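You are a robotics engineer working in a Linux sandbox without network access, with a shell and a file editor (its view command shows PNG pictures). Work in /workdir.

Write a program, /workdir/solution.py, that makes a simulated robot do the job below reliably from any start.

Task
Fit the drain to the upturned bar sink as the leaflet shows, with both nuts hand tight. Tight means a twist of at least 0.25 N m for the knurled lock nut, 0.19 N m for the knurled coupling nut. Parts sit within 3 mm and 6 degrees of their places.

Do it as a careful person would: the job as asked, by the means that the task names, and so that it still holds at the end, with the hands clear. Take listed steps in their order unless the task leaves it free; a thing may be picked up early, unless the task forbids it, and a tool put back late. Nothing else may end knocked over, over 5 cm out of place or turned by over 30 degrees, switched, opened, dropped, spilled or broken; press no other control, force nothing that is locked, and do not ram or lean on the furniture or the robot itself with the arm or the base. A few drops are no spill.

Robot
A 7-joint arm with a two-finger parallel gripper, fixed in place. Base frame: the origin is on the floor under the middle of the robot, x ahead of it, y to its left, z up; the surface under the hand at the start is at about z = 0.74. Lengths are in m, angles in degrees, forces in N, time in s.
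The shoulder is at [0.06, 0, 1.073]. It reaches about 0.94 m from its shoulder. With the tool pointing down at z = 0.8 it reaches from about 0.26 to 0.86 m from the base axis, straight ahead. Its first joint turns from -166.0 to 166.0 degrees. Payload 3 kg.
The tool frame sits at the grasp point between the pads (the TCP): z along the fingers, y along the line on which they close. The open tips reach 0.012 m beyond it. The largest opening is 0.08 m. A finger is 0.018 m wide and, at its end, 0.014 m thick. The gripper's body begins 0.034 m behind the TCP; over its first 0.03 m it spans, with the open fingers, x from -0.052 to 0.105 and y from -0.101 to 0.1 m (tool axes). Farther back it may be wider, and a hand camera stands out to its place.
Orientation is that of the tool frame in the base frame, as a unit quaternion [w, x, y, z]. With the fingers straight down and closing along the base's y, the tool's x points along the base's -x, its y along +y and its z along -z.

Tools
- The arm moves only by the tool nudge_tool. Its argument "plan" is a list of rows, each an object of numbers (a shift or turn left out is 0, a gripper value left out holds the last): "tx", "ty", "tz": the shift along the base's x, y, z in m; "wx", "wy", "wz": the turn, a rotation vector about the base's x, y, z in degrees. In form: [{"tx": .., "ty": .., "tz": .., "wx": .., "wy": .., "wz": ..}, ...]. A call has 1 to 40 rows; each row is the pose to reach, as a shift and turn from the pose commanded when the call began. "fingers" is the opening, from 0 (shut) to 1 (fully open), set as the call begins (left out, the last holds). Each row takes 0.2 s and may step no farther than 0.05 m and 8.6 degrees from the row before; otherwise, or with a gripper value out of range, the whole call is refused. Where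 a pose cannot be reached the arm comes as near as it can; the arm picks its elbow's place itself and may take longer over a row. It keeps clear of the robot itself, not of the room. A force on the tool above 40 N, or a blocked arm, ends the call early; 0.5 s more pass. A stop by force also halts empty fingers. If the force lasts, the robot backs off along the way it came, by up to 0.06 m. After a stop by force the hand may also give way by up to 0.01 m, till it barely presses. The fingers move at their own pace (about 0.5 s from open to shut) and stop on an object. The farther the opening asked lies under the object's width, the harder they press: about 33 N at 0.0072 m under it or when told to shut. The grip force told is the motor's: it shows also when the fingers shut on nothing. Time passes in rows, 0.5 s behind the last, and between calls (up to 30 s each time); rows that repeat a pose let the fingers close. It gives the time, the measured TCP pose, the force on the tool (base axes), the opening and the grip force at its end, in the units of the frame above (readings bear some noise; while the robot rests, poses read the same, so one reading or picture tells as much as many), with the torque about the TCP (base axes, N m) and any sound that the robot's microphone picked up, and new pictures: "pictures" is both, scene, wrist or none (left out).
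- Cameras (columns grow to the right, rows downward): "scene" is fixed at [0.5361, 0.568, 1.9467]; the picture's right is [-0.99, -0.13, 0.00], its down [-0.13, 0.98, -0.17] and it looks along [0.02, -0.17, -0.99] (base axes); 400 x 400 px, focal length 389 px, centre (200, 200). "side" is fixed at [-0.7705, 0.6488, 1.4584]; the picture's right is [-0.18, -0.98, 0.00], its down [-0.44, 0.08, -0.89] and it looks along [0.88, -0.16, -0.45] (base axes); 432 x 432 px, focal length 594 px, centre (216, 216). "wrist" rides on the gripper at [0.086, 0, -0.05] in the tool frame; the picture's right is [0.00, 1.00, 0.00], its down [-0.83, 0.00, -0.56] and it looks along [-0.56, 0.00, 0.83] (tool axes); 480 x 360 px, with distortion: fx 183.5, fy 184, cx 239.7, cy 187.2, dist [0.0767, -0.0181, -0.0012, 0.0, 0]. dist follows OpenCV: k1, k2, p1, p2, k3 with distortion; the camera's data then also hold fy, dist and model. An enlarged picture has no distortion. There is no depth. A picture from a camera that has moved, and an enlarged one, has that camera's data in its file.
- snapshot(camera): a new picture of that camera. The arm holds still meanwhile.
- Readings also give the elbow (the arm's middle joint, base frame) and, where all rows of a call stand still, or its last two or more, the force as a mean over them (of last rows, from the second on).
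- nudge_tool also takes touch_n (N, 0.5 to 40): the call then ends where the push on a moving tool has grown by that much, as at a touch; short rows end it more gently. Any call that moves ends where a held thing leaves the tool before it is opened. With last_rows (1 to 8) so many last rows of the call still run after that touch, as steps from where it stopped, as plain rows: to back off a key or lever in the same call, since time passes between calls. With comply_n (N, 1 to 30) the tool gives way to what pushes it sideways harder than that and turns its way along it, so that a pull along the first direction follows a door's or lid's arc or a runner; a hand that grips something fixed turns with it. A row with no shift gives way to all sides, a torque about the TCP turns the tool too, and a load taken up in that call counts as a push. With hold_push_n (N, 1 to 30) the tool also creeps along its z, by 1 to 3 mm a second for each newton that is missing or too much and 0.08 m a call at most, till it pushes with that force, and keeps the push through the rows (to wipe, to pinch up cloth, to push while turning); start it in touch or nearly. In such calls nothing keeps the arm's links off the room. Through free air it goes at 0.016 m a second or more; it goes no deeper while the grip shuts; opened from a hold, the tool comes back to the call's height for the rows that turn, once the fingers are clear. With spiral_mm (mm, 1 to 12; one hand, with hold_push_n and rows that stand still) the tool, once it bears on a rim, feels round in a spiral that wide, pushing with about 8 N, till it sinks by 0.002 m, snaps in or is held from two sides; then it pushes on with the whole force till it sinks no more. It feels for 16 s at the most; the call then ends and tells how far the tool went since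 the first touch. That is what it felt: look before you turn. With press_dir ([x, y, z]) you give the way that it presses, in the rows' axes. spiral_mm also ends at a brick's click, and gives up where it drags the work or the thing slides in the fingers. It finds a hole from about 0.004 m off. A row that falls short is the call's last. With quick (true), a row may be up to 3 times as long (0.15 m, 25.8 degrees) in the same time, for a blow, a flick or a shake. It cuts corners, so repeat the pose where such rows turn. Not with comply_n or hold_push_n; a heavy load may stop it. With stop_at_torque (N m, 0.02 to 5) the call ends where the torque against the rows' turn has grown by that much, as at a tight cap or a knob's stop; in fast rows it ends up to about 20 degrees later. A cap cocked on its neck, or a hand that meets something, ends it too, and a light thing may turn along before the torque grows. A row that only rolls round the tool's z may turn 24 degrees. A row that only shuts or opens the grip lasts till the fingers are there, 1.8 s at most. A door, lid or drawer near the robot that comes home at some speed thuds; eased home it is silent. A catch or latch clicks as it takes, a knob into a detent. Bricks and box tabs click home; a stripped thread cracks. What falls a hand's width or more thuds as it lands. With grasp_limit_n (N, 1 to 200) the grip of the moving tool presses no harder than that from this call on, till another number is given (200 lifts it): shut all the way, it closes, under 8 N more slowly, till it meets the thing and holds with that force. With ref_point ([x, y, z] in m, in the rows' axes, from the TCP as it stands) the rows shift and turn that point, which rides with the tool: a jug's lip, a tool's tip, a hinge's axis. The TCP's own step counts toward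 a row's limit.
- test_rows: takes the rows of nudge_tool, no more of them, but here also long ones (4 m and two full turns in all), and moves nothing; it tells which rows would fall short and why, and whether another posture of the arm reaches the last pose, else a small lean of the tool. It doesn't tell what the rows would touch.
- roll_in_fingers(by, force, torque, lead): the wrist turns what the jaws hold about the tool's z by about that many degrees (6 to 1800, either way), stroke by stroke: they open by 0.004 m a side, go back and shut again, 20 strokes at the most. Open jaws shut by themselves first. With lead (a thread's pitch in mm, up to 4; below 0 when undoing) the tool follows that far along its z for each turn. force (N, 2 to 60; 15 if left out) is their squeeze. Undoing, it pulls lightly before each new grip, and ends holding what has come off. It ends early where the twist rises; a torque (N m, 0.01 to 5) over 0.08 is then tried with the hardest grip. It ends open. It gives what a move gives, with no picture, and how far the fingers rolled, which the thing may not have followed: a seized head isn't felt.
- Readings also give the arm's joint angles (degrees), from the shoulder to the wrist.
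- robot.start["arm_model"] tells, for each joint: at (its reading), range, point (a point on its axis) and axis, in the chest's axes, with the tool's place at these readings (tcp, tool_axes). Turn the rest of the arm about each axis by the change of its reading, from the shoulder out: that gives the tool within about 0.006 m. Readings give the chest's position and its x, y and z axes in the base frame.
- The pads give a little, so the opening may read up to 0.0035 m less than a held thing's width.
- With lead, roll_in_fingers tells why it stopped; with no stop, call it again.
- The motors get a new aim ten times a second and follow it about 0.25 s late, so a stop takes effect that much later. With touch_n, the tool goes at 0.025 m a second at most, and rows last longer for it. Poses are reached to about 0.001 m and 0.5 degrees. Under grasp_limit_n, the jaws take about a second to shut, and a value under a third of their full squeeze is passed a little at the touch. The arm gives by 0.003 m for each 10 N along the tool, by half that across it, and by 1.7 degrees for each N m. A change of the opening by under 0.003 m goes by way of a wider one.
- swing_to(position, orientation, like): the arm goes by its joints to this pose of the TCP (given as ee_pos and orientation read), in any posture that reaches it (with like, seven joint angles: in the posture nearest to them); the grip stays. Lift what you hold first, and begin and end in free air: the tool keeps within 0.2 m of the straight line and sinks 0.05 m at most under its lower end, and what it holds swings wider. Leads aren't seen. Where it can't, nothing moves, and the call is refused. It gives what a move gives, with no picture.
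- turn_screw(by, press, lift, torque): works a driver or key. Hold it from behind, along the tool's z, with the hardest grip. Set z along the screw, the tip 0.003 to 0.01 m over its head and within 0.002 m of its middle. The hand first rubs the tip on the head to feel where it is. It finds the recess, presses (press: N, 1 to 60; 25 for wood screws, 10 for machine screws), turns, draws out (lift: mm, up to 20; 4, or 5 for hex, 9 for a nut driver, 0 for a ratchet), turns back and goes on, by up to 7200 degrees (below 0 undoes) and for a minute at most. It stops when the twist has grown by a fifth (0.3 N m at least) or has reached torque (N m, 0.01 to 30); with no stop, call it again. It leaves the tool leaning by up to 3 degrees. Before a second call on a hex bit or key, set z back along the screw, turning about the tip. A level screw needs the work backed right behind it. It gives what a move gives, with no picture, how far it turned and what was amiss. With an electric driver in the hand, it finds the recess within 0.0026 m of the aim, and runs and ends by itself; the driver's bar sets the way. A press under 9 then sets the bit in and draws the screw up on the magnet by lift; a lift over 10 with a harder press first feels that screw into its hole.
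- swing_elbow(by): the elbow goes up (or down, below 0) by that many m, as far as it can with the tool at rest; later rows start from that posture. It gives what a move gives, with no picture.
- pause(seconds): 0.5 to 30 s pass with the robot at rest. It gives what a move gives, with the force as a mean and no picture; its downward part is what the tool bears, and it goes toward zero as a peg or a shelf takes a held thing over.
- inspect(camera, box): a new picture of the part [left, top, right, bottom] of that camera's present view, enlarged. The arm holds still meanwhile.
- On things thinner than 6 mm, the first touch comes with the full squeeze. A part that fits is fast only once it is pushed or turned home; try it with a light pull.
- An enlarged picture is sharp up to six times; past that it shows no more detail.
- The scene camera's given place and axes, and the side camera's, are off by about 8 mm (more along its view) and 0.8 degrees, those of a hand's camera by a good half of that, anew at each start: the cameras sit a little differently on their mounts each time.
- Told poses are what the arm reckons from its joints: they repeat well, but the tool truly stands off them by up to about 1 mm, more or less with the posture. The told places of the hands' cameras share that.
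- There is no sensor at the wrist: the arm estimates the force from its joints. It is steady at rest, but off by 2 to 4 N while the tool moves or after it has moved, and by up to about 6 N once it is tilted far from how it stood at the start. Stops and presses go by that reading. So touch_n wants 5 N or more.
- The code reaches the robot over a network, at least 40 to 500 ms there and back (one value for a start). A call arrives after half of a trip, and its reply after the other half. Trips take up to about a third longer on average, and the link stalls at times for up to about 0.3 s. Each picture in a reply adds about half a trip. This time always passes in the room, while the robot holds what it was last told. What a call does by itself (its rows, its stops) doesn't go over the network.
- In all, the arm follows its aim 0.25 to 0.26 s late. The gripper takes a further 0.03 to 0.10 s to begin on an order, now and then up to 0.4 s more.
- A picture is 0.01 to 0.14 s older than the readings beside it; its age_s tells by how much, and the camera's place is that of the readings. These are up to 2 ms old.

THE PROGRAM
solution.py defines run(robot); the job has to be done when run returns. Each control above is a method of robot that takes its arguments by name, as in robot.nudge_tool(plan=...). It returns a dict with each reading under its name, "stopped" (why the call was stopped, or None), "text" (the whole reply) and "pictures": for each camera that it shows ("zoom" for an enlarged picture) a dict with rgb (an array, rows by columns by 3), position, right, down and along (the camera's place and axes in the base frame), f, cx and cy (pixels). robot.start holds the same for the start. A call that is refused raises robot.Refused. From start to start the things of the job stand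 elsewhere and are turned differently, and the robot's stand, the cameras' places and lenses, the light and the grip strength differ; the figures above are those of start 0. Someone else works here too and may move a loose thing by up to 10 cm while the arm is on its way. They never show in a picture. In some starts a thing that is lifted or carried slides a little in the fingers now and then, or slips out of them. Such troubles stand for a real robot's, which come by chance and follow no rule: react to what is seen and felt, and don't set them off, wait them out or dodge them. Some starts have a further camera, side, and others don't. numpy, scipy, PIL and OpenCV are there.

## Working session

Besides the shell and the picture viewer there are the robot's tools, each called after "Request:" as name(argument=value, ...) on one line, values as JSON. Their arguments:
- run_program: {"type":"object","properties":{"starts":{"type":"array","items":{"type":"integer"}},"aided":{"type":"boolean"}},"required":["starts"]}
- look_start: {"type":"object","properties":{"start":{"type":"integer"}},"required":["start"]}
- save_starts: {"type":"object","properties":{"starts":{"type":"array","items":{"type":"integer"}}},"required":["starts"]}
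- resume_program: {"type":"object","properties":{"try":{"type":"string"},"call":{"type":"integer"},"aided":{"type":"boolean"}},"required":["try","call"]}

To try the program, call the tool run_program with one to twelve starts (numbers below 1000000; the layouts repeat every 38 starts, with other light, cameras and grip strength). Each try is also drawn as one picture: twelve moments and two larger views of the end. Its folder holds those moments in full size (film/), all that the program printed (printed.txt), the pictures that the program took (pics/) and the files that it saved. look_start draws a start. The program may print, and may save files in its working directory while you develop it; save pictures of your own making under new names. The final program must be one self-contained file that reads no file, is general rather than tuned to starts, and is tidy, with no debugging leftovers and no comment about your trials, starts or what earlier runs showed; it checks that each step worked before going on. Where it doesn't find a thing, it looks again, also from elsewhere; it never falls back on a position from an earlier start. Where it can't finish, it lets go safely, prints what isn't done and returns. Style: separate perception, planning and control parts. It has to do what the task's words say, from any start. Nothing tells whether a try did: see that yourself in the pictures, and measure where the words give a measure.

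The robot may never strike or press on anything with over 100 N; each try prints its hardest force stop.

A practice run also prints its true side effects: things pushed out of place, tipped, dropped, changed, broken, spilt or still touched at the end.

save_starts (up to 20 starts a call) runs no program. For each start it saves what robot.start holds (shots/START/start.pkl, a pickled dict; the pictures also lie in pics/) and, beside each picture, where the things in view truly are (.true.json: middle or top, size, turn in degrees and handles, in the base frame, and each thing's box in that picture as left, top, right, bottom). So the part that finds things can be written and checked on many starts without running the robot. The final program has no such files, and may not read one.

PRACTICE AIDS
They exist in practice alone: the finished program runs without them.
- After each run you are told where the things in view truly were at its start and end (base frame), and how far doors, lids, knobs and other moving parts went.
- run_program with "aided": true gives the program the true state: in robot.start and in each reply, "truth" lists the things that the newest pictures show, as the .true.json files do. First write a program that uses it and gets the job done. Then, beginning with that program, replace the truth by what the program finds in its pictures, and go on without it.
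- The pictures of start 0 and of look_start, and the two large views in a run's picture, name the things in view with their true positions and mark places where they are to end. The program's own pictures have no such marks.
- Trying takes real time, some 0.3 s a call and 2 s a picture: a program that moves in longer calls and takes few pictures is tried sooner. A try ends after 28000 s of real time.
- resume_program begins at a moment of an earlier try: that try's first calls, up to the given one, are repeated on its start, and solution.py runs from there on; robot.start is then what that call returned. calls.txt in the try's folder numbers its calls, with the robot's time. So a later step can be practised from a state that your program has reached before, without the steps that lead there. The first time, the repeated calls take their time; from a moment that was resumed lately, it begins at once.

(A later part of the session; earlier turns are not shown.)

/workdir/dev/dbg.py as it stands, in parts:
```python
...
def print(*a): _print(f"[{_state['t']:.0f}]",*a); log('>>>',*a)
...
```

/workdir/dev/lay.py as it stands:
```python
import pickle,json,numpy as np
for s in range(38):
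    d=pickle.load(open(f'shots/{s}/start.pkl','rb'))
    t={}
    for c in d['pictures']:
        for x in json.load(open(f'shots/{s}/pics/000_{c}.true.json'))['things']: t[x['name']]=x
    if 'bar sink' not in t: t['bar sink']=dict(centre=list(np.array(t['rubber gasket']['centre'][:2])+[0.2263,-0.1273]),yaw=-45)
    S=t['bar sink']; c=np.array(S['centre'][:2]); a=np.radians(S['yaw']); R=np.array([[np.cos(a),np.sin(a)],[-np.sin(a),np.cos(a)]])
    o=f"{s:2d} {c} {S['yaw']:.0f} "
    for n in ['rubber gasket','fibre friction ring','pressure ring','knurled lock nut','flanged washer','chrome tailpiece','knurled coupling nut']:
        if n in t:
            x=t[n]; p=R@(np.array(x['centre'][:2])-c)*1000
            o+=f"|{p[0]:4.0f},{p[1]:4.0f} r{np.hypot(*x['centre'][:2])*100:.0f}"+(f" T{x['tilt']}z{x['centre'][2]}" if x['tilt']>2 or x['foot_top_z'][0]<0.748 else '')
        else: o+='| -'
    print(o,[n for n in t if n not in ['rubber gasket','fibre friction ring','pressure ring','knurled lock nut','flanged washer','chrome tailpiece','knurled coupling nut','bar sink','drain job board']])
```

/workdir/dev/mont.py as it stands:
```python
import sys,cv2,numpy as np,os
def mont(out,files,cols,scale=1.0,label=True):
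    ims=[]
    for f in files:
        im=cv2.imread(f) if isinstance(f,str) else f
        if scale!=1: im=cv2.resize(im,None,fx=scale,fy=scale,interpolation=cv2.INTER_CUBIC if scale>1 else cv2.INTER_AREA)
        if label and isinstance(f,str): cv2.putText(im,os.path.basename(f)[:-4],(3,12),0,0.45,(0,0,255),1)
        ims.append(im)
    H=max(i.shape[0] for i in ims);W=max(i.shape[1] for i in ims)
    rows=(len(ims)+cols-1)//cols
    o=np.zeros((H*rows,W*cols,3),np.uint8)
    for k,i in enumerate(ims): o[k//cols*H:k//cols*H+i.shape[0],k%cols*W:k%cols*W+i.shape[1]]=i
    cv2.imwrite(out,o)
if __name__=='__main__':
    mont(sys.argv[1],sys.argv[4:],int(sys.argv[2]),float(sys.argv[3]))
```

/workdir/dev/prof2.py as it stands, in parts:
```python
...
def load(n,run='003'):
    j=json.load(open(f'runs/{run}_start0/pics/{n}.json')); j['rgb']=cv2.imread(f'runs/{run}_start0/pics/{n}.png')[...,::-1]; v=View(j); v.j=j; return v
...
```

```bash
cd /workdir && cat dev/dbg.py dev/build.sh dev/lg.sh dev/lib.py; ls dev runs | head -150; nproc; free -g
```

```text
# ---- debugging harness (development only) ----
import pickle as _pk, time as _time, traceback as _tb
np.set_printoptions(precision=1,suppress=True,linewidth=200)
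_STD=('t','ee_pos','orientation','contact_force','moment','finger_gap','gripper_force','joint angles','elbow','chest position','chest axes',"joints allow a turn about the tool's z of",'mean force','stops so far')
_log=open('log.txt','w'); _T={}; _state=dict(t=0,n=0,fitter=None); _print=print
def log(*a): _print(*a,file=_log,flush=True)
def print(*a): _print(f"[{_state['t']:.0f}]",*a); log('>>>',*a)
def _note(r):
    for t in r.get('truth',[]) or []: _T[t['name']]=t
_read=Arm.read
def _r(self,reply): _read(self,reply); self.reply=reply; _state['t']=reply['t']
Arm.read=_r
_call=Arm.call
def _traced(self,tool,**a):
    try: _call(self,tool,**a)
    finally:
        r=self.reply
        o={k:(round(v,3) if isinstance(v,float) else v) for k,v in a.items() if k not in('plan','position','orientation','like')}
        log(f"   [{r['t']:.0f}] {tool[:5]} n{len(a.get('plan',[]))} {o or ''} p{np.round(self.pose.p*1000,1)} F{np.array(r['contact_force'])} Mz{r['moment'][2]} g{self.gap*1000:.1f}/{r['gripper_force']} j3 {self.joints[2]:.0f}",' | '.join(x[:90] for x in r['text'].split('\n') if x.split(':')[0] not in _STD))
Arm.call=_traced
def show(view,items,tag=''):
    im=view.rgb[...,::-1].copy()
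    for shape,pose in items:
        for p in visible_outline(view,shape,pose,2*MM)[1]: cv2.circle(im,tuple(np.round(p*8).astype(int)),5,(0,255,0),-1,cv2.LINE_AA,3)
    _state['n']+=1; cv2.imwrite(f"d{_state['n']:03d}_{tag}.jpg",im); return _state['n']
def _desc(s):
    t=_T.get(s.shape.name); p=s.pose.p
    e='' if t is None else f" err{(p-t['centre']-(0.079*UP if s.shape is SINK else 0))*1000} ttilt {t.get('tilt')}"
    return f"{s.shape.name} fit {s.fit:.2f} col {s.colour:.2f} p{p*1000} tilt {angle_between(s.pose.axis,UP):.1f}{e}"
_depth=[0]
def _wrap(name,many):
    f=globals()[name]
    def g(view,*a,**k):
        _depth[0]+=1; t=_time.time()
        try: r=f(view,*a,**k)
        finally: _depth[0]-=1
        if _depth[0]==0:
            L=r if many else [r]; who=_tb.extract_stack()[-2].name; who=_tb.extract_stack()[-3].name if who=='look_at' else who.strip('<>')
            n=show(view,[(s.shape,s.pose) for s in L],who)
            log(f"  #{n} {who} {_time.time()-t:.1f}s scale {view.scale(L[0].pose.p)*MM if L else 0:.1f}:",('\n      ' if many else '').join(['']+[_desc(s) for s in L]))
        return r
    globals()[name]=g
for _n,_m in (('spot_parts',1),('examine',0),('spot_sink',0),('examine_sink',0)): _wrap(_n,_m)
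def _meth(cls,name,fmt):
    f=getattr(cls,name)
    def g(self,*a,**k):
        t=_time.time(); r=f(self,*a,**k); log(f"  {name} {_time.time()-t:.1f}s",fmt(self,r,*a)); return r
    setattr(cls,name,g)
_meth(Planner,'grasp',lambda s,r,*a:f"polar {s.polar(r.pose)*[1000,1,1000,1,1,1]} open {r.opening*1000:.0f} body {s.clearance([r.pose],BODY_POINTS)*1000:.0f}")
_meth(Planner,'placing',lambda s,r,*a:f"polar {s.polar(Pose(s.scene.sink.p,r))[3:]}")
_meth(Fitter,'try_twist',lambda s,r,*a:f"TWIST {r:.2f} yaw {[_T[n]['yaw'] for n in (s.part.name,'bar sink') if n in _T]}")
_meth(Fitter,'check_hold',lambda s,r,*a:f"held {s.held.p*1000} {s.held.axis*57.3}")
_meth(Fitter,'lower',lambda s,r,*a:f"{r} foot {s.scene.foot(s.part,s.arm.pose@s.held)*1000:.1f}")
_meth(Fitter,'measure_sink',lambda s,r,*a:f"mount {s.eye.mount.p*1000} {rotvec_of(s.eye.mount.R)} sink {s.scene.sink.p*1000}")
_run=run
def run(robot):
    _note(robot.start)
    for tool in ('snapshot','inspect'):
        def wrapf(f):
            def g(**a):
                r=f(**a); _note(r); return r
            return g
        setattr(robot,tool,wrapf(getattr(robot,tool)))
    t=_time.time()
    try: _run(robot)
    except Exception: log(_tb.format_exc()); raise
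    finally: log('real time',_time.time()-t)
#!/bin/bash
# build.sh [extra files]: solution.py = src/*.py + extras
cd /workdir; cat src/*.py "$@" > solution.py; python3 -c "compile(open('solution.py').read(),'s','exec')"
#!/bin/bash
# lg.sh run start from to : log lines between robot times
awk -v a=$3 -v b=$4 'match($0,/^   \[[0-9]+\]/){t=substr($0,5,RLENGTH-5)+0} t>=a && t<=b' /workdir/runs/$1_start$2/log.txt | sed -e "s/nudge //; s/; the commanded.*//; s/the force on the tool changed by as much as was asked/TOUCH/; s/'//g; s/grasp_limit_n/N/; s/ j3 -\?[0-9]* *$//" | cut -c1-${5:-170}
import sys,glob,pickle,json,os
sys.path.insert(0,'/workdir/dev')
from mont import mont
for _f in sorted(glob.glob('/workdir/src/*.py')): exec(compile(open(_f).read(),_f,'exec'))
np.set_printoptions(precision=4,suppress=True,linewidth=200)
def draw(view,items,scale=1):
    im=cv2.resize(view.rgb[...,::-1],None,fx=scale,fy=scale,interpolation=cv2.INTER_CUBIC)
    for shape,pose in items:
        for p in visible_outline(view,shape,pose,2*MM)[1]: cv2.circle(im,tuple(np.round(((p+.5)*scale-.5)*8).astype(int)),5,(0,255,0),-1,cv2.LINE_AA,3)
    return im
def loadpic(path):
    j=json.load(open(path[:-4]+'.json')); j['rgb']=cv2.imread(path)[...,::-1].copy(); return j
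def truth_of(s):
    t={}
    for f in glob.glob(f'/workdir/shots/{s}/pics/*.true.json'):
        for x in json.load(open(f))['things']: t[x['name']]=x
    if 'bar sink' not in t: t['bar sink']=dict(centre=list(np.array(t['rubber gasket']['centre'][:2])+[0.2263,-0.1273])+[0.828],yaw=-45)
    return t
def sink_of(s): return Pose(np.array([*truth_of(s)['bar sink']['centre'][:2],0.907]),turn(-45*UP))
def start_of(s): return pickle.load(open(f'/workdir/shots/{s}/start.pkl','rb'))
def load_data(s):
    d=pickle.load(open(f'/workdir/runs/018_start{s}/data.pkl','rb'))
    d['mount']=Pose(*d['mount']); d['sink']=Pose(*d['sink']); return d
DS=[1,5,10,11,13,17,25,32,3,22,29,36]
dev:
a.png
b.png
base.py
build.sh
cal0.pkl
dbg.py
exp1.py
exp2.py
exp3.py
exp4.py
exp5.py
exp6.py
exp7.py
exp8.py
exp9.py
fit0.py
fit1.py
lay.py
lg.sh
lib.py
mont.py
prof.py
prof2.py
scenes0.png
scenes1.png
sheet0.py
starts.txt
t1.py
t2.py
t3.py
t4.py
t5.py
t6.py
t7.py

runs:
003_start0
004_start0
005_start0
006_start0
007_start0
008_start0
009_start0
010_start0
011_start0
012_start0
013_start0
014_start0
015_start0
016_start0
017_start0
018_start1
018_start10
018_start11
018_start13
018_start17
018_start22
018_start25
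018_start29
018_start3
018_start32
018_start36
018_start5
019_start0
020_start0
020_start2
020_start3
021_start0
022_start1
022_start10
022_start11
022_start13
022_start17
022_start32
022_start4
022_start5
022_start6
022_start7
022_start8
022_start9
2
               total        used        free      shared  buff/cache   available
Mem:               3           0           3           0           0           3
Swap:              0           0           0
```

View /workdir/start0/pics/000_scene.png

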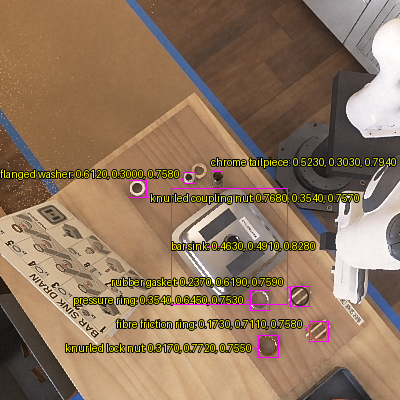

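View /workdir/start0/pics/000_side.png

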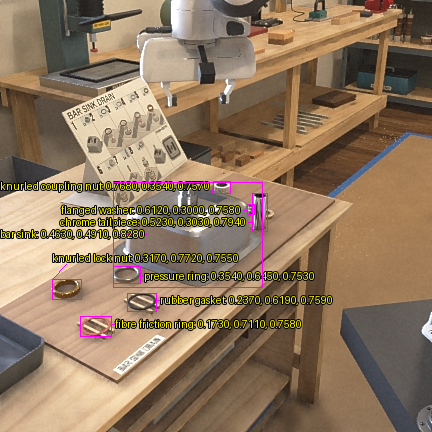

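```bash
cd /workdir && python3 dev/lay.py | cut -c1-220; dev/lg.sh 022 6 40 170 200 | head -90
```

```text
 0 [0.463 0.491] -45 |-250, -69 r66|-361, -49 r73|-186,  32 r74|-302,  95 r83| 240, -30 r68| 175, -91 r60| 313, 119 r85 []
 1 [0.463 0.562] -45 |-250, -70 r73|-360, -50 r80|-194, 146 r91|-438, -95 r81| 182, -10 r72| 184, -88 r65| 290,   6 r76 []
 2 [0.463 0.491] -45 |-250, -69 r66|-361, -49 r73|-204,  36 r75|-332,  93 r84| 400,  33 r80| 354,-131 r64| 190, 120 r81 []
 3 [0.392 0.35 ] -45 |-250, -70 r51|-359, -49 r58|-318, 151 r73|-226,  28 r59| 267, 127 r72| 318,-117 r54| 354,  21 r67 []
 4 [0.463 0.421] -45 |-250, -70 r60|-360, -50 r66|-385,  65 r78|-250,-149 r52| 343,  15 r74| 221,  74 r74| 362, -55 r69 []
 5 [0.428 0.527] -45 |-250, -70 r68|-360, -50 r76|-271,  11 r77|-239, 165 r90 T16z0.754| 244,-151 r55| 302,  69 r78| 204, -28 r66 []
 6 [0.499 0.385] -45 |-251, -70 r58|-361, -49 r64|-344, 141 r81|-216,  95 r73| 327, -93 r67| 211,  51 r74| 296,  45 r77 []
 7 [0.357 0.456] -45 |-250, -70 r60|-360, -50 r68|-401, 103 r83|-298, 157 r82| 406, -14 r65| 216, 155 r74| 321,-132 r51 []
 8 [0.357 0.385] -45 |-250, -69 r53|-361, -49 r61|-352, 106 r73|-224, 156 r72| 193, -66 r49| 261, 141 r71| 194,   7 r56 []
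 9 [0.392 0.491] -45 |-250, -69 r64|-360, -49 r72|-354, 153 r89|-383,  32 r80| 357,  -8 r68| 187, -96 r54| 226, 144 r78 []
10 [0.357 0.385] -45 |-250, -69 r53|-361, -49 r61|-308, 164 r76 T16z0.752|-347,  39 r67| 351,-110 r53| 272,  -4 r58| 193,-159 r40 []
11 [0.286 0.456] -45 |-250, -70 r59|-360, -50 r68|-296, 156 r80|-295,  50 r71| 171,  18 r55| 276,   1 r55| 370,  12 r59 []
12 [0.3923 0.4917] -45 |-250, -70 r64|-360, -49 r72|-271,  94 r80|-375,  85 r84| 205, -30 r61| 338,-114 r58| 317,  -1 r67 []
13 [0.357 0.385] -45 |-250, -69 r53|-361, -49 r61|-322,-153 r51|-192, 165 r72 T16z0.754| 335,  79 r68| 356, -35 r59| 186,-122 r44 []
14 [0.357 0.385] -45 |-250, -69 r53|-361, -49 r61|-213,  11 r58|-402,  93 r75| 281, -35 r55| 399, -58 r60| 207,  40 r60 []
15 [0.428 0.527] -45 |-250, -70 r68|-360, -50 r76|-244,  80 r82|-376,  76 r87| 399,  28 r78| 214,-161 r53| 325, -86 r64 []
16 [0.392 0.421] -45 |-250, -70 r57|-359, -49 r65|-199,  41 r65|-346, 104 r77| 187,-100 r50| 317,  37 r68| 392,  33 r71 []
17 [0.463 0.491] -45 |-250, -69 r66|-361, -49 r73|-275,   5 r74|-348,  93 r85| 382,  65 r82| 251, 108 r82| 439, -21 r78 []
18 [0.322 0.421] -45 |-250, -71 r56|-360, -50 r64|-247,  70 r67|-285, 153 r77| 275,  40 r60| 282, 122 r68| 361,  32 r63 []
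19 [0.428 0.456] -45 |-250, -70 r62|-360, -50 r69|-200,-168 r51|-389, 122 r85| 292, 107 r78| 216, 154 r80| 412, -35 r71 []
20 [0.463 0.421] -45 |-250, -70 r60|-360, -50 r66|-320,-153 r55|-363, 137 r83| 227,   1 r68| 315,  60 r77| 234,-165 r53 []
21 [0.3573 0.4557] -45 |-250, -70 r60|-360, -50 r68|-244,-168 r51|-322,  29 r72| 190,  71 r66| 326,-140 r50| 217,-112 r49 []
22 [0.499 0.527] -45 |-250, -71 r71|-360, -50 r77|-243,  33 r80|-272,-144 r65| 294,-105 r68| 420, -20 r81| 187, -54 r69 []
23 [0.428 0.456] -45 |-250, -70 r62|-360, -50 r69|-250,-158 r54|-199, 141 r80| 211,-134 r53| 334,-136 r58| 215,  59 r71 []
24 [0.4983 0.4557] -45 |-250, -70 r64|-360, -49 r71|-204, 119 r81|-314, 144 r87| 194,-122 r60| 281, 113 r85| 204, 128 r84 []
25 [0.428 0.456] -45 |-250, -70 r62|-360, -50 r69|-232,  78 r75|-269,-164 r54| 370, -46 r68| 281, -78 r61| 202, 134 r78 []
26 [0.3923 0.4207] -45 |-250, -70 r57|-360, -49 r65|-213, 130 r74|-333,-151 r55| 382, -64 r63| 199, -82 r52| 369,   8 r68 []
27 [0.392 0.421] -45 |-250, -70 r57|-359, -49 r65|-341, 140 r80|-209,  18 r64| 372,-109 r58| 204,-151 r46| 218, -21 r59 []
28 [0.499 0.456] -45 |-250, -71 r64|-360, -50 r71|-206, 103 r80|-284,-143 r59| 259, 122 r85| 347,  59 r83| 261,-159 r59 []
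29 [0.4633 0.4917] -45 |-250, -70 r66|-360, -50 r73|-359,-138 r66|-319, 145 r89| 281, -28 r70| 194,-148 r56| 335,-105 r65 []
30 [0.357 0.456] -45 |-250, -70 r60|-360, -50 r68|-242,  85 r73|-375,  51 r77| 407, -83 r60| 315, -42 r59| 214, 120 r71 []
31 [0.3573 0.4557] -45 |-250, -70 r60|-360, -50 r68|-201,-156 r50|-372, 135 r84| 328,  88 r71| 192,-126 r47| 317,  -5 r62 []
32 [0.428 0.456] -45 |-250, -70 r62|-360, -50 r69|-251, 162 r83 T17z0.753|-388,-136 r64| 368, -93 r64| 409,  39 r77| 256,-163 r52 []
33 [0.4983 0.5267] -45 |-250, -70 r71|-360, -49 r77|-232,  35 r80|-384,  41 r87| 211,-166 r59| 205,  29 r78| 389,  -5 r81 []
34 [0.499 0.456] -45 |-250, -71 r64|-360, -50 r71|-322,  76 r81|-416,  46 r82| 259,-143 r61| 204,   8 r72| 234, 144 r86 []
35 [0.428 0.456] -45 |-250, -70 r62|-360, -50 r69|-334,-154 r59|-199,  74 r73| 349,-103 r62| 217,  62 r71| 223,-153 r51 []
36 [0.4983 0.3857] -45 |-250, -70 r58|-360, -49 r64|-258, 134 r78|-389,  84 r77| 292, 133 r84| 275,-117 r62| 211,  77 r76 []
37 [0.4283 0.3857] -45 |-250, -70 r55|-360, -50 r62|-404,  32 r71|-268, 153 r77| 210, -40 r59| 200,  74 r69| 403, -95 r65 []
   [41] n15  p[494.7 388.  959.7] F[0.3 0.1 0.7] Mz0.03 g80.0/0.0
  measure_sink 66.8s mount [-4.4 -2.8  3.9] [-0.4 -0.1  0.2] sink [499.2 385.2 906.3]
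   [48] n14  p[ 267.2  546.6 1048.5] F[-0.5 -0.7 -0.2] Mz0.04 g80.0/0.1
  #4 scan 10.4s scale 0.9: 
      rubber gasket fit 0.69 col 1.00 p[273.2 513.4 753.7] tilt 0.4 err[ 1.2  0.4 -5.3] ttilt 0
      knurled lock nut fit 0.65 col 1.00 p[414.2 605.1 754.8] tilt 0.2 err[ 0.2  0.1 -0.2] ttilt 0
      fibre friction ring fit 0.52 col 1.00 p[208.6 607.8 751.3] tilt 1.1 err[-0.4  2.8 -6.7] ttilt 0
      pressure ring fit 0.51 col 1.00 p[355.9 729.  752.6] tilt 1.4 err[ 0.9  1.  -0.4] ttilt 0
   [55] n9  p[274.1 515.2 908. ] F[-0.6 -1.1  0.1] Mz0.16 g80.0/0.0
  #5 scan 4.2s scale 1.4: 
      rubber gasket fit 0.68 col 1.00 p[272.5 512.6 757.5] tilt 0.4 err[ 0.5 -0.4 -1.5] ttilt 0
      fibre friction ring fit 0.59 col 1.00 p[208.7 605.2 757.1] tilt 0.9 err[-0.3  0.2 -0.9] ttilt 0
  grasp 1.2s polar [568.6  65.2 763.3  32.3   0.   -0. ] open 11 body 33
   [61] n11  p[298.4 515.8 793.4] F[-0.8 -0.4  0.4] Mz0.09 g80.0/0.1
  #6 approach 0.2s scale 4.4: rubber gasket fit 0.79 col 1.00 p[272.4 512.8 758.1] tilt 0.5 err[ 0.4 -0.2 -0.9] ttilt 0
  grasp 0.3s polar [568.8  65.2 763.9  32.3   0.   -0. ] open 11 body 33
   [64] n3  p[298.4 515.8 793.4] F[-0.7 -0.3  0.9] Mz0.06 g80.0/0.0
   [66] n3 {fingers: 0.14} p[298.4 515.8 793.6] F[-0.8 -0.8  1. ] Mz0.13 g10.8/0.0
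   [69] n14 {touch_n: 6} p[298.3 515.9 768.5] F[-0.8 -0.6  1.2] Mz0.26 g10.8/0.0 j3 -3 stopped in row 13: TOUCH
   [72] n8 {fingers: 0.0, N: 15.0} p[298.3 516.  768.5] F[-0.2 -0.9  0.6] Mz0.21 g5.3/16.5
   [74] n6 {touch_n: 15} p[298.7 516.7 794. ] F[-1.1  1.1 -0.9] Mz-0.03 g5.3/16.8
  placing 0.9s polar [28.6  0.4 -0.5]
   [78] n19  p[349.3 497.1 944.4] F[-0.5 -0.6  0.5] Mz0.1 g0.0/31.1 j3 -5 heard: thud | stopped in row 10: the held thing left the tool
>>> The rubber gasket: it slipped out of the fingers.
   [79] n3 {fingers: 0.075} p[348.3 497.5 944.2] F[-1.   0.2  0. ] Mz-0.02 g6.1/0.0
   [82] n5 {touch_n: 20} p[348.3 497.3 984.2] F[-0.6  0.4 -0.4] Mz-0.01 g6.1/0.1
   [84] n8  p[ 266.3  547.  1048. ] F[ 0.4 -0.9 -0.5] Mz0.17 g6.1/0.1
   [86] n3 {fingers: 1.0} p[ 266.4  547.  1048. ] F[ 0.3 -1.3 -0.4] Mz0.17 g80.0/0.2
  #7 scan 5.2s scale 0.9: 
      rubber gasket fit 0.68 col 1.00 p[273.9 514.2 753.7] tilt 0.5 err[ 0.9  0.2 -5.3] ttilt 0
      knurled lock nut fit 0.65 col 1.00 p[414.  605.1 754.8] tilt 0.3 err[ 0.   0.1 -0.2] ttilt 0
      pressure ring fit 0.54 col 1.00 p[355.7 729.1 752.7] tilt 0.7 err[ 0.7  1.1 -0.3] ttilt 0
      fibre friction ring fit 0.52 col 1.00 p[208.4 608.3 750.2] tilt 1.6 err[-0.6  3.3 -7.8] ttilt 0
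   [94] n9  p[273.8 516.5 907.9] F[-0.6  0.2 -0.9] Mz0.11 g80.0/0.0
  #8 scan 2.8s scale 1.4: 
      rubber gasket fit 0.67 col 1.00 p[273.6 513.7 757.3] tilt 0.3 err[ 0.6 -0.3 -1.7] ttilt 0
      fibre friction ring fit 0.59 col 1.00 p[208.8 605.7 756.5] tilt 0.8 err[-0.2  0.7 -1.5] ttilt 0
      knurled lock nut fit 0.55 col 0.94 p[414.3 605.1 754.8] tilt 0.8 err[ 0.3  0.1 -0.2] ttilt 0
  grasp 0.4s polar [570.1  65.1 763.1  32.3   0.   -0. ] open 11 body 32
   [100] n11  p[298.7 517.7 792.4] F[-0.8  0.2  1.1] Mz0.09 g80.0/0.0
  #9 approach 0.7s scale 4.4: rubber gasket fit 0.80 col 1.00 p[273.4 513.5 758.1] tilt 0.4 err[ 0.4 -0.5 -0.9] ttilt 0
  grasp 1.4s polar [569.9  65.1 763.8  32.3   0.   -0. ] open 11 body 32
   [103] n3  p[298.5 517.8 793.5] F[-1.4  0.1  0.1] Mz0.12 g80.0/0.0
   [109] n3 {fingers: 0.14} p[298.5 517.7 793.5] F[-0.3  0.1  0. ] Mz0.14 g11.0/0.1
   [112] n14 {touch_n: 6} p[299.  517.6 768.4] F[1.2 1.  0.8] Mz0.15 g11.0/0.0 j3 1 stopped in row 13: TOUCH
   [115] n8 {fingers: 0.0, N: 15.0} p[298.9 517.6 768.5] F[0.  0.2 0.1] Mz0.23 g5.5/17.2
   [118] n6 {touch_n: 15} p[298.8 516.5 793.4] F[-0.2  0.6  0. ] Mz0.09 g5.7/16.6
  placing 1.6s polar [28.7  0.2 -0.5]
   [123] n19  p[523.5 376.7 929.3] F[-0.6  1.  -0.6] Mz0.05 g5.7/17.0
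  #10 check_hold 0.2s scale 5.5: rubber gasket fit 0.46 col 1.00 p[498.8 390.7 919.9] tilt 1.1 err[-1.2  4.7 -2.1] ttilt 3
  check_hold 1.3s held [-4.8 28.   9.4] [  0.5  -0.6 -57.3]
  #11 check_sink 0.1s scale 3.1: bar sink fit 0.62 col 1.00 p[499.5 385.6 906.4] tilt 0.0 err[ 0.5  0.6 -0.6] ttilt 0
  placing 0.5s polar [27.4 -0.6  0.5]
   [126] n3  p[523.5 371.  929.5] F[0.4 1.2 0. ] Mz0.04 g5.7/16.7
  #12 check_hold 0.2s scale 5.7: rubber gasket fit 0.52 col 1.00 p[500.  384.3 919.4] tilt 0.9 err[-0.   3.3 -1.6] ttilt 2
  check_hold 1.0s held [-4.  26.9  9.7] [  1.   -1.5 -57.3]
  #13 check_sink 0.1s scale 3.1: bar sink fit 0.63 col 1.00 p[499.5 385.6 906.3] tilt 0.0 err[ 0.5  0.6 -0.7] ttilt 0
   [130] n3  p[522.2 372.3 924.9] F[-0.2  0.   1. ] Mz0.14 g5.7/16.7
   [131] n3  p[522.8 372.7 924.7] F[-0.1 -0.5 -0.5] Mz0.15 g5.7/16.9
   [133] n3  p[522.7 372.3 924.2] F[-0.7  0.5 -0.9] Mz0.1 g5.5/16.9
   [134] n3 {touch_n: 6} p[522.7 372.3 920.1] F[-0.7 -0.3  0.7] Mz0.2 g5.5/17.3
  lower 5.4s True foot 1.4
   [136] n3 {fingers: 0.194} p[522.7 372.3 920.2] F[-0.9 -0.2  0.2] Mz0.24 g15.6/0.1
   [138] n3  p[522.5 372.2 935.2] F[-0.5 -0.2 -1.3] Mz0.02 g15.6/0.0
   [139] n3  p[499.7 385.  941.1] F[ 0.4 -1.2 -0.6] Mz0.1 g15.6/0.1
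   [141] n3 {fingers: 1.0} p[499.8 384.9 941.1] F[ 0.6 -1.1 -0.6] Mz0.16 g79.6/0.1
  #14 check_sink 0.1s scale 3.1: bar sink fit 0.63 col 1.00 p[499.6 385.6 906. ] tilt 0.0 err[ 0.6  0.6 -1. ] ttilt 0
  #15 look_at_seat 0.1s scale 5.7: rubber gasket fit 0.45 col 0.98 p[500.4 386.7 863.3] tilt 3.0 err[  1.4   3.7 -12.7] ttilt 26
  #16 look_at_seat 0.3s scale 3.5: rubber gasket fit 0.71 col 1.00 p[499.9 383.9 874.6] tilt 25.8 err[ 0.9  0.9 -1.4] ttilt 26
   [147] n13  p[500.3 385.4 925.6] F[-0.7 -1.9 -0.1] Mz0.05 g79.6/0.1
   [150] n3 {fingers: 0.625} p[500.3 385.4 925.6] F[-0.6 -1.1 -0.3] Mz0.06 g49.6/0.0
   [152] n3  p[500.2 385.1 926.1] F[-0.7 -0.7  0.4] Mz0.03 g49.6/0.0
   [153] n3  p[499.7 385.2 925.4] F[-0.2  0.5  0.5] Mz-0.01 g49.6/0.0
   [155] n3  p[499.5 386.5 926.1] F[-0.6 -0.6 -1. ] Mz0.01 g49.6/0.0
   [159] n14 {touch_n: 10} p[499.6 386.4 880. ] F[ 0.2 -1.5  1.4] Mz0.16 g49.8/0.0 j3 -15 stopped in row 14: TOUCH
   [161] n5  p[499.6 386.1 940.9] F[ 0.3  0.  -0.2] Mz0.09 g49.6/0.2
   [162] n3 {fingers: 1.0} p[499.6 386.1 940.8] F[ 0.  -0.6 -0.1] Mz0.06 g79.6/0.0
  #17 check_sink 0.2s scale 3.0: bar sink fit 0.69 col 1.00 p[499.3 385.5 906.5] tilt 0.0 err[ 0.3  0.5 -0.5] ttilt 0
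  #18 look_at_seat 0.3s scale 5.6: rubber gasket fit 0.24 col 0.27 p[501.1 385.5 861.3] tilt 0.7 err[  2.1   1.5 -14.7] ttilt 24
  #19 look_at_seat 0.7s scale 3.5: rubber gasket fit 0.43 col 1.00 p[502.1 383.5 876.5] tilt 22.4 err[ 3.1 -0.5  0.5] ttilt 24
   [166] n4  p[499.4 385.8 926.6] F[-0.7 -0.6  0.9] Mz0.09 g79.6/0.0
   [170] n3 {fingers: 0.625} p[499.5 385.8 926.7] F[-0.4 -1.1  1.6] Mz0.14 g49.6/0.1
```

```bash
cd /workdir && for r in runs/00[3-9]_start0 runs/01[0-7]_start0; do echo "== $r"; grep -i -n "gasket" $r/printed.txt | head -4 | cut -c1-200; done; grep -n -i "gasket" dev/exp*.py | cut -c1-200 | head -30
```

```text
== runs/003_start0
56:rubber gasket 3.30 times; it has an f, cx and cy of its own [{'name': 'rubber gasket', 'centre': [0.237, 0.619, 0.759], 'size': [0.058, 0.058, 0.004], 'yaw': -45.0, 'tilt': 0, 'foot_top_z': [0.757,
93:fibre friction ring 3.30 times; it has an f, cx and cy of its own [{'name': 'rubber gasket', 'centre': [0.237, 0.619, 0.759], 'size': [0.058, 0.058, 0.004], 'yaw': -45.0, 'tilt': 0, 'foot_top_z': [
130:pressure ring 3.36 times; it has an f, cx and cy of its own [{'name': 'rubber gasket', 'centre': [0.237, 0.619, 0.759], 'size': [0.058, 0.058, 0.004], 'yaw': -45.0, 'tilt': 0, 'foot_top_z': [0.757
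167:flanged washer 3.30 times; it has an f, cx and cy of its own [{'name': 'rubber gasket', 'centre': [0.237, 0.619, 0.759], 'size': [0.058, 0.058, 0.004], 'yaw': -45.0, 'tilt': 0, 'foot_top_z': [0.75
== runs/004_start0
== runs/005_start0
== runs/006_start0
== runs/007_start0
30:rubber gasket 4.25 times; it has an f, cx and cy of its own
32:rubber gasket 3.62 times; it has an f, cx and cy of its own
34:rubber gasket 4.69 times; it has an f, cx and cy of its own
== runs/008_start0
10:rubber gasket hover 0.52 0.69 [237.59 618.62 758.84] [ 0.61  0.63 57.29]
17:rubber gasket down 0.55 0.77 [237.5  618.51 758.91] [ 0.43  0.41 57.3 ]
21:rubber gasket held 0.16 0.24 [239.05 615.88 798.78] [ 0.02  1.25 57.29]
28:rubber gasket over 0.15 0.25 [460.9  495.29 920.43] [-0.44  1.21 57.29]
== runs/009_start0
== runs/010_start0
11:rubber gasket hover 0.53 0.7 [237.29 618.46 759.  ] [ 0.6   0.62 57.29]
17:rubber gasket down 0.54 0.77 [237.52 618.52 759.27] [ 0.45  0.4  57.3 ]
21:rubber gasket held 0.06 0.09 [237.1  619.35 799.81] [ 0.27  0.02 57.3 ]
26:rubber gasket over 0.07 0.12 [459.68 488.7  918.4 ] [-0.26 -0.6  57.3 ]
== runs/011_start0
2:rubber gasket hover 0.53 0.7 [237.42 618.42 759.11] [ 0.63  0.57 57.29]
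10:rubber gasket held53 0.02 0.01 [237.72 617.5  779.43] [ 0.81  0.54 57.29]
11:{'name': 'rubber gasket', 'centre': [0.238, 0.619, 0.759], 'size': [0.058, 0.058, 0.004], 'yaw': -44.0, 'tilt': 0, 'foot_top_z': [0.757, 0.76]}
15:rubber gasket hover 0.55 0.7 [238.16 618.55 758.91] [ 0.63  0.58 57.29]
== runs/012_start0
2:rubber gasket hover 0.52 0.7 [237.47 618.47 759.11] [ 0.59  0.57 57.29]
7:rubber gasket oval 0.13 0.16 [463.84 492.22 915.42] [-0.59  0.79 57.29]
10:rubber gasket placed 0.14 0.0 [465.1  492.87 855.15] [ 0.   0.  57.3]
11:{'name': 'rubber gasket', 'centre': [0.469, 0.494, 0.896], 'size': [0.058, 0.058, 0.004], 'yaw': -37.0, 'tilt': 43, 'foot_top_z': [0.867, 0.925]}
== runs/013_start0
2:rubber gasket hover 0.52 0.7 [237.47 618.47 759.11] [ 0.59  0.57 57.29]
5:rubber gasket wall 0.49 0.72 [237.73 618.29 758.95] [ 0.53  0.48 57.3 ]
11:rubber gasket held 0.42 0.67 [237.83 618.62 799.01] [-0.56  1.26 57.28]
15:rubber gasket over 0.44 0.66 [463.23 491.45 916.71] [-0.68  1.17 57.28]
== runs/014_start0
== runs/015_start0
== runs/016_start0
== runs/017_start0
dev/exp3.py:9:    for S,force,yaw,lean in ((GASKET,0,45,0),(FIBRE_RING,8,45,0),(PRESSURE_RING,25,-45,0),(LOCK_NUT,25,45,10)):
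dev/exp3.py:13:        if S is GASKET: z=sink.p[2]-0.021+held.p[2]
dev/exp4.py:5:    S=GASKET; pose=upright(T[S.name]['centre']); R=hand_axes(45)
dev/exp5.py:6:    # gasket
dev/exp5.py:7:    S=GASKET; pose=upright(T[S.name]['centre']); R=hand_axes(45)
dev/exp8.py:19:    c=np.array([*T['bar sink']['centre'][:2],0.907]) if 'bar sink' in T else np.array([T['rubber gasket']['centre'][0]+0.2263,T['rubber gasket']['centre'][1]-0.1273,0.907])
```

```bash
cd /workdir && cat shots/0/pics/000_scene.true.json | python3 -c "
import json,sys
for t in json.load(sys.stdin)['things']: print(t)" | cut -c1-400; ls runs/022_start6 | head -30
```

```text
{'name': 'rubber gasket', 'centre': [0.237, 0.619, 0.759], 'size': [0.058, 0.058, 0.004], 'yaw': -45.0, 'tilt': 0, 'foot_top_z': [0.757, 0.76], 'box': [290, 286, 309, 306]}
{'name': 'fibre friction ring', 'centre': [0.173, 0.711, 0.758], 'size': [0.058, 0.058, 0.002], 'yaw': -45.0, 'tilt': 0, 'foot_top_z': [0.757, 0.759], 'box': [309, 321, 328, 341]}
{'name': 'pressure ring', 'centre': [0.354, 0.645, 0.753], 'size': [0.058, 0.058, 0.009], 'yaw': -140.0, 'tilt': 0, 'foot_top_z': [0.749, 0.758], 'box': [250, 290, 269, 310]}
{'name': 'flanged washer', 'centre': [0.612, 0.3, 0.758], 'size': [0.036, 0.036, 0.018], 'yaw': -147.0, 'tilt': 2, 'foot_top_z': [0.749, 0.768], 'box': [183, 172, 195, 183]}
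{'name': 'chrome tailpiece', 'centre': [0.523, 0.303, 0.794], 'size': [0.036, 0.036, 0.09], 'yaw': -41.0, 'tilt': 0, 'foot_top_z': [0.749, 0.839], 'box': [211, 171, 223, 188]}
{'name': 'knurled lock nut', 'centre': [0.317, 0.772, 0.755], 'size': [0.057, 0.057, 0.013], 'yaw': -99.0, 'tilt': 0, 'foot_top_z': [0.749, 0.762], 'box': [258, 335, 278, 357]}
{'name': 'knurled coupling nut', 'centre': [0.768, 0.354, 0.757], 'size': [0.048, 0.048, 0.016], 'yaw': -105.0, 'tilt': 0, 'foot_top_z': [0.749, 0.765], 'box': [129, 180, 146, 197]}
{'name': 'bar sink', 'centre': [0.463, 0.491, 0.828], 'size': [0.28, 0.28, 0.158], 'yaw': -45.0, 'tilt': 0, 'foot_top_z': [0.749, 0.907], 'box': [171, 188, 287, 304]}
calls.txt
d001_genexpr.jpg
d002_genexpr.jpg
d003_find_sink.jpg
d004_scan.jpg
d005_scan.jpg
d006_approach.jpg
d007_scan.jpg
d008_scan.jpg
d009_approach.jpg
d010_check_hold.jpg
d011_check_sink.jpg
d012_check_hold.jpg
d013_check_sink.jpg
d014_check_sink.jpg
d015_look_at_seat.jpg
d016_look_at_seat.jpg
d017_check_sink.jpg
d018_look_at_seat.jpg
d019_look_at_seat.jpg
d020_check_sink.jpg
d021_look_at_seat.jpg
d022_look_at_seat.jpg
d023_check_sink.jpg
d024_look_at_seat.jpg
d025_look_at_seat.jpg
d026_scan.jpg
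d027_scan.jpg
d028_scan.jpg
d029_scan.jpg
```

```bash
cd /workdir && python3 dev/mont.py dev/a.png 3 0.9 runs/022_start6/d012_check_hold.jpg runs/022_start6/d016_look_at_seat.jpg runs/022_start6/d019_look_at_seat.jpg runs/022_start6/d022_look_at_seat.jpg runs/022_start6/d025_look_at_seat.jpg runs/022_start6/d014_check_sink.jpg; for s in 1 4 5 6 7 8 9 10 11 13 17 32; do echo "== $s"; grep -n "held \[" runs/022_start$s/log.txt | head -0; awk '/rubber gasket is in/{exit} /check_hold|look_at_seat|lower/' runs/022_start$s/log.txt | grep -v "^  check_hold" | cut -c1-150 | head -8; done
```

```text
== 1
  #7 check_hold 0.3s scale 5.7: rubber gasket fit 0.59 col 1.00 p[462.1 562.1 921.2] tilt 0.5 err[-0.9  0.1  1.2] ttilt 1
  lower 4.2s True foot 1.6
  #10 look_at_seat 0.2s scale 5.4: rubber gasket fit 0.71 col 1.00 p[462.1 561.7 861.5] tilt 0.2 err[-0.9 -0.3  0.5] ttilt 0
== 4
  #8 check_hold 0.1s scale 5.5: rubber gasket fit 0.64 col 1.00 p[463.4 421.  920.7] tilt 0.1 err[0.4 1.  0.7] ttilt 0
  lower 2.5s True foot 1.5
  #11 look_at_seat 0.1s scale 5.6: rubber gasket fit 0.56 col 1.00 p[464.1 422.4 867. ] tilt 2.0 err[ 1.1  1.4 -7. ] ttilt 14
  #12 look_at_seat 0.1s scale 3.4: rubber gasket fit 0.73 col 1.00 p[463.4 420.7 874.1] tilt 13.3 err[ 0.4 -0.3  0.1] ttilt 14
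  #14 look_at_seat 0.1s scale 5.5: rubber gasket fit 0.71 col 1.00 p[464.1 421.2 861.3] tilt 0.1 err[ 1.1 -0.8  0.3] ttilt 0
== 5
  #7 check_hold 0.3s scale 5.7: rubber gasket fit 0.65 col 0.98 p[427.5 527.7 920.1] tilt 0.4 err[-0.5  0.7  0.1] ttilt 1
  lower 4.0s True foot 1.1
  #10 look_at_seat 0.2s scale 5.6: rubber gasket fit 0.60 col 1.00 p[428.3 530.2 866. ] tilt 4.9 err[ 0.3  3.2 -8. ] ttilt 16
  #11 look_at_seat 0.5s scale 3.5: rubber gasket fit 0.66 col 1.00 p[427.4 527.4 874.1] tilt 15.5 err[-0.6  0.4  0.1] ttilt 16
  #13 look_at_seat 0.3s scale 5.5: rubber gasket fit 0.75 col 1.00 p[428.1 527.3 860.9] tilt 2.3 err[ 0.1  0.3 -0.1] ttilt 0
== 6
  #10 check_hold 0.2s scale 5.5: rubber gasket fit 0.46 col 1.00 p[498.8 390.7 919.9] tilt 1.1 err[-1.2  4.7 -2.1] ttilt 3
  #12 check_hold 0.2s scale 5.7: rubber gasket fit 0.52 col 1.00 p[500.  384.3 919.4] tilt 0.9 err[-0.   3.3 -1.6] ttilt 2
  lower 5.4s True foot 1.4
  #15 look_at_seat 0.1s scale 5.7: rubber gasket fit 0.45 col 0.98 p[500.4 386.7 863.3] tilt 3.0 err[  1.4   3.7 -12.7] ttilt 26
  #16 look_at_seat 0.3s scale 3.5: rubber gasket fit 0.71 col 1.00 p[499.9 383.9 874.6] tilt 25.8 err[ 0.9  0.9 -1.4] ttilt 26
  #18 look_at_seat 0.3s scale 5.6: rubber gasket fit 0.24 col 0.27 p[501.1 385.5 861.3] tilt 0.7 err[  2.1   1.5 -14.7] ttilt 24
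  #19 look_at_seat 0.7s scale 3.5: rubber gasket fit 0.43 col 1.00 p[502.1 383.5 876.5] tilt 22.4 err[ 3.1 -0.5  0.5] ttilt 24
  #21 look_at_seat 0.3s scale 5.5: rubber gasket fit 0.24 col 0.24 p[499.3 383.7 859.9] tilt 4.5 err[ -0.7  -0.3 -17.1] ttilt 26
== 7
  #8 check_hold 0.3s scale 5.7: rubber gasket fit 0.58 col 1.00 p[360.1 454.6 921.7] tilt 2.0 err[ 1.1 -0.4  0.7] ttilt 3
  #10 check_hold 0.1s scale 5.5: rubber gasket fit 0.59 col 1.00 p[357.3 455.9 919.7] tilt 0.6 err[0.3 0.9 0.7] ttilt 1
  lower 5.2s True foot 2.1
  #13 look_at_seat 0.1s scale 5.5: rubber gasket fit 0.50 col 1.00 p[357.3 459.8 865.8] tilt 7.3 err[  1.3   3.8 -11.2] ttilt 23
  #14 look_at_seat 0.1s scale 3.5: rubber gasket fit 0.56 col 1.00 p[357.1 455.7 876.1] tilt 22.2 err[ 1.1 -0.3 -0.9] ttilt 23
  #16 look_at_seat 0.1s scale 5.4: rubber gasket fit 0.29 col 0.89 p[357.4 457.9 862.4] tilt 0.8 err[  2.4   1.9 -13.6] ttilt 26
  #17 look_at_seat 0.2s scale 3.5: rubber gasket fit 0.67 col 1.00 p[355.6 455.9 876.6] tilt 26.8 err[ 0.6 -0.1  0.6] ttilt 26
  #19 look_at_seat 0.2s scale 5.4: rubber gasket fit 0.27 col 0.82 p[357.4 457.3 863.1] tilt 0.9 err[  2.4   1.3 -12.9] ttilt 26
== 8
  #7 check_hold 0.3s scale 5.6: rubber gasket fit 0.59 col 1.00 p[357.6 385.7 920.3] tilt 0.2 err[-0.4  1.7  0.3] ttilt 0
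  lower 5.4s True foot 1.5
  #10 look_at_seat 0.1s scale 5.5: rubber gasket fit 0.40 col 1.00 p[356.8 389.  865.1] tilt 4.9 err[  1.8   4.  -10.9] ttilt 25
  #11 look_at_seat 0.5s scale 3.5: rubber gasket fit 0.63 col 1.00 p[356. 386. 875.] tilt 23.8 err[ 1.  1. -1.] ttilt 25
  #13 look_at_seat 0.2s scale 5.5: rubber gasket fit 0.30 col 0.75 p[356.6 388.  861.9] tilt 0.6 err[  1.6   3.  -14.1] ttilt 26
  #14 look_at_seat 0.6s scale 3.4: rubber gasket fit 0.66 col 1.00 p[355.  386.8 874.6] tilt 25.6 err[-0.   1.8 -1.4] ttilt 26
  #16 look_at_seat 0.1s scale 5.6: rubber gasket fit 0.27 col 0.78 p[357.7 387.  864.5] tilt 1.3 err[  2.7   2.  -11.5] ttilt 26
  #17 look_at_seat 0.3s scale 3.4: rubber gasket fit 0.66 col 1.00 p[355.2 386.6 874.9] tilt 25.9 err[ 0.2  1.6 -1.1] ttilt 26
== 9
  #7 check_hold 0.1s scale 5.7: rubber gasket fit 0.54 col 1.00 p[391.8 491.2 918.6] tilt 0.4 err[-1.2  1.2 -0.4] ttilt 0
  lower 5.3s True foot 0.3
  #10 look_at_seat 0.1s scale 5.5: rubber gasket fit 0.75 col 1.00 p[391.3 492.8 860.1] tilt 0.3 err[-0.7  0.8 -0.9] ttilt 0
== 10
  #8 check_hold 0.2s scale 5.6: rubber gasket fit 0.60 col 1.00 p[356.  386.  921.4] tilt 0.2 err[-1.   1.   1.4] ttilt 0
  lower 3.9s True foot 1.6
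  #11 look_at_seat 0.1s scale 5.5: rubber gasket fit 0.72 col 1.00 p[356.7 387.7 861.9] tilt 1.3 err[-0.3  1.7  0.9] ttilt 0
== 11
  #8 check_hold 0.3s scale 5.6: rubber gasket fit 0.56 col 1.00 p[289.  457.4 921. ] tilt 0.9 err[0.  1.4 1. ] ttilt 1
  lower 4.6s True foot 2.5
  #11 look_at_seat 0.1s scale 5.6: rubber gasket fit 0.70 col 1.00 p[286.7 457.  861.4] tilt 0.4 err[0.7 0.  0.4] ttilt 0
== 13
  #7 check_hold 0.1s scale 5.5: rubber gasket fit 0.44 col 1.00 p[356.9 385.7 917.4] tilt 0.3 err[-0.1  1.7 -2.6] ttilt 3
  lower 2.5s True foot -1.6
  #10 look_at_seat 0.1s scale 5.6: rubber gasket fit 0.49 col 1.00 p[357.5 387.6 865.5] tilt 3.1 err[  0.5   2.6 -10.5] ttilt 20
  #11 look_at_seat 0.1s scale 3.5: rubber gasket fit 0.74 col 1.00 p[357.1 384.7 875.4] tilt 16.6 err[ 0.1 -0.3 -0.6] ttilt 20
  #13 look_at_seat 0.2s scale 5.5: rubber gasket fit 0.71 col 1.00 p[357.  386.1 860.3] tilt 0.5 err[ 0.   0.1 -0.7] ttilt 0
== 17
  #7 check_hold 0.4s scale 5.7: rubber gasket fit 0.63 col 1.00 p[462.6 491.8 922.5] tilt 2.3 err[-1.4  0.8  0.5] ttilt 2
  lower 4.2s True foot 3.5
  #10 look_at_seat 0.2s scale 5.4: rubber gasket fit 0.48 col 1.00 p[463.  494.5 864.5] tilt 3.1 err[ -0.    3.5 -10.5] ttilt 16
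  #11 look_at_seat 0.4s scale 3.4: rubber gasket fit 0.73 col 1.00 p[462.5 491.6 874.5] tilt 17.7 err[-0.5  0.6 -0.5] ttilt 16
  #13 look_at_seat 0.2s scale 5.4: rubber gasket fit 0.74 col 1.00 p[463.5 492.  860.7] tilt 0.4 err[-0.5 -0.  -0.3] ttilt 0
== 32
  #8 check_hold 0.5s scale 5.8: rubber gasket fit 0.54 col 1.00 p[428.6 453.5 921.5] tilt 1.4 err[ 0.6 -1.5  2.5] ttilt 3
  #10 check_hold 0.4s scale 5.4: rubber gasket fit 0.64 col 1.00 p[427.3 457.4 918.6] tilt 1.1 err[0.3 0.4 0.6] ttilt 1
  lower 4.2s True foot 2.0
  #13 look_at_seat 0.2s scale 5.4: rubber gasket fit 0.72 col 1.00 p[428.2 455.5 861.3] tilt 0.4 err[ 0.2 -0.5  0.3] ttilt 0
```

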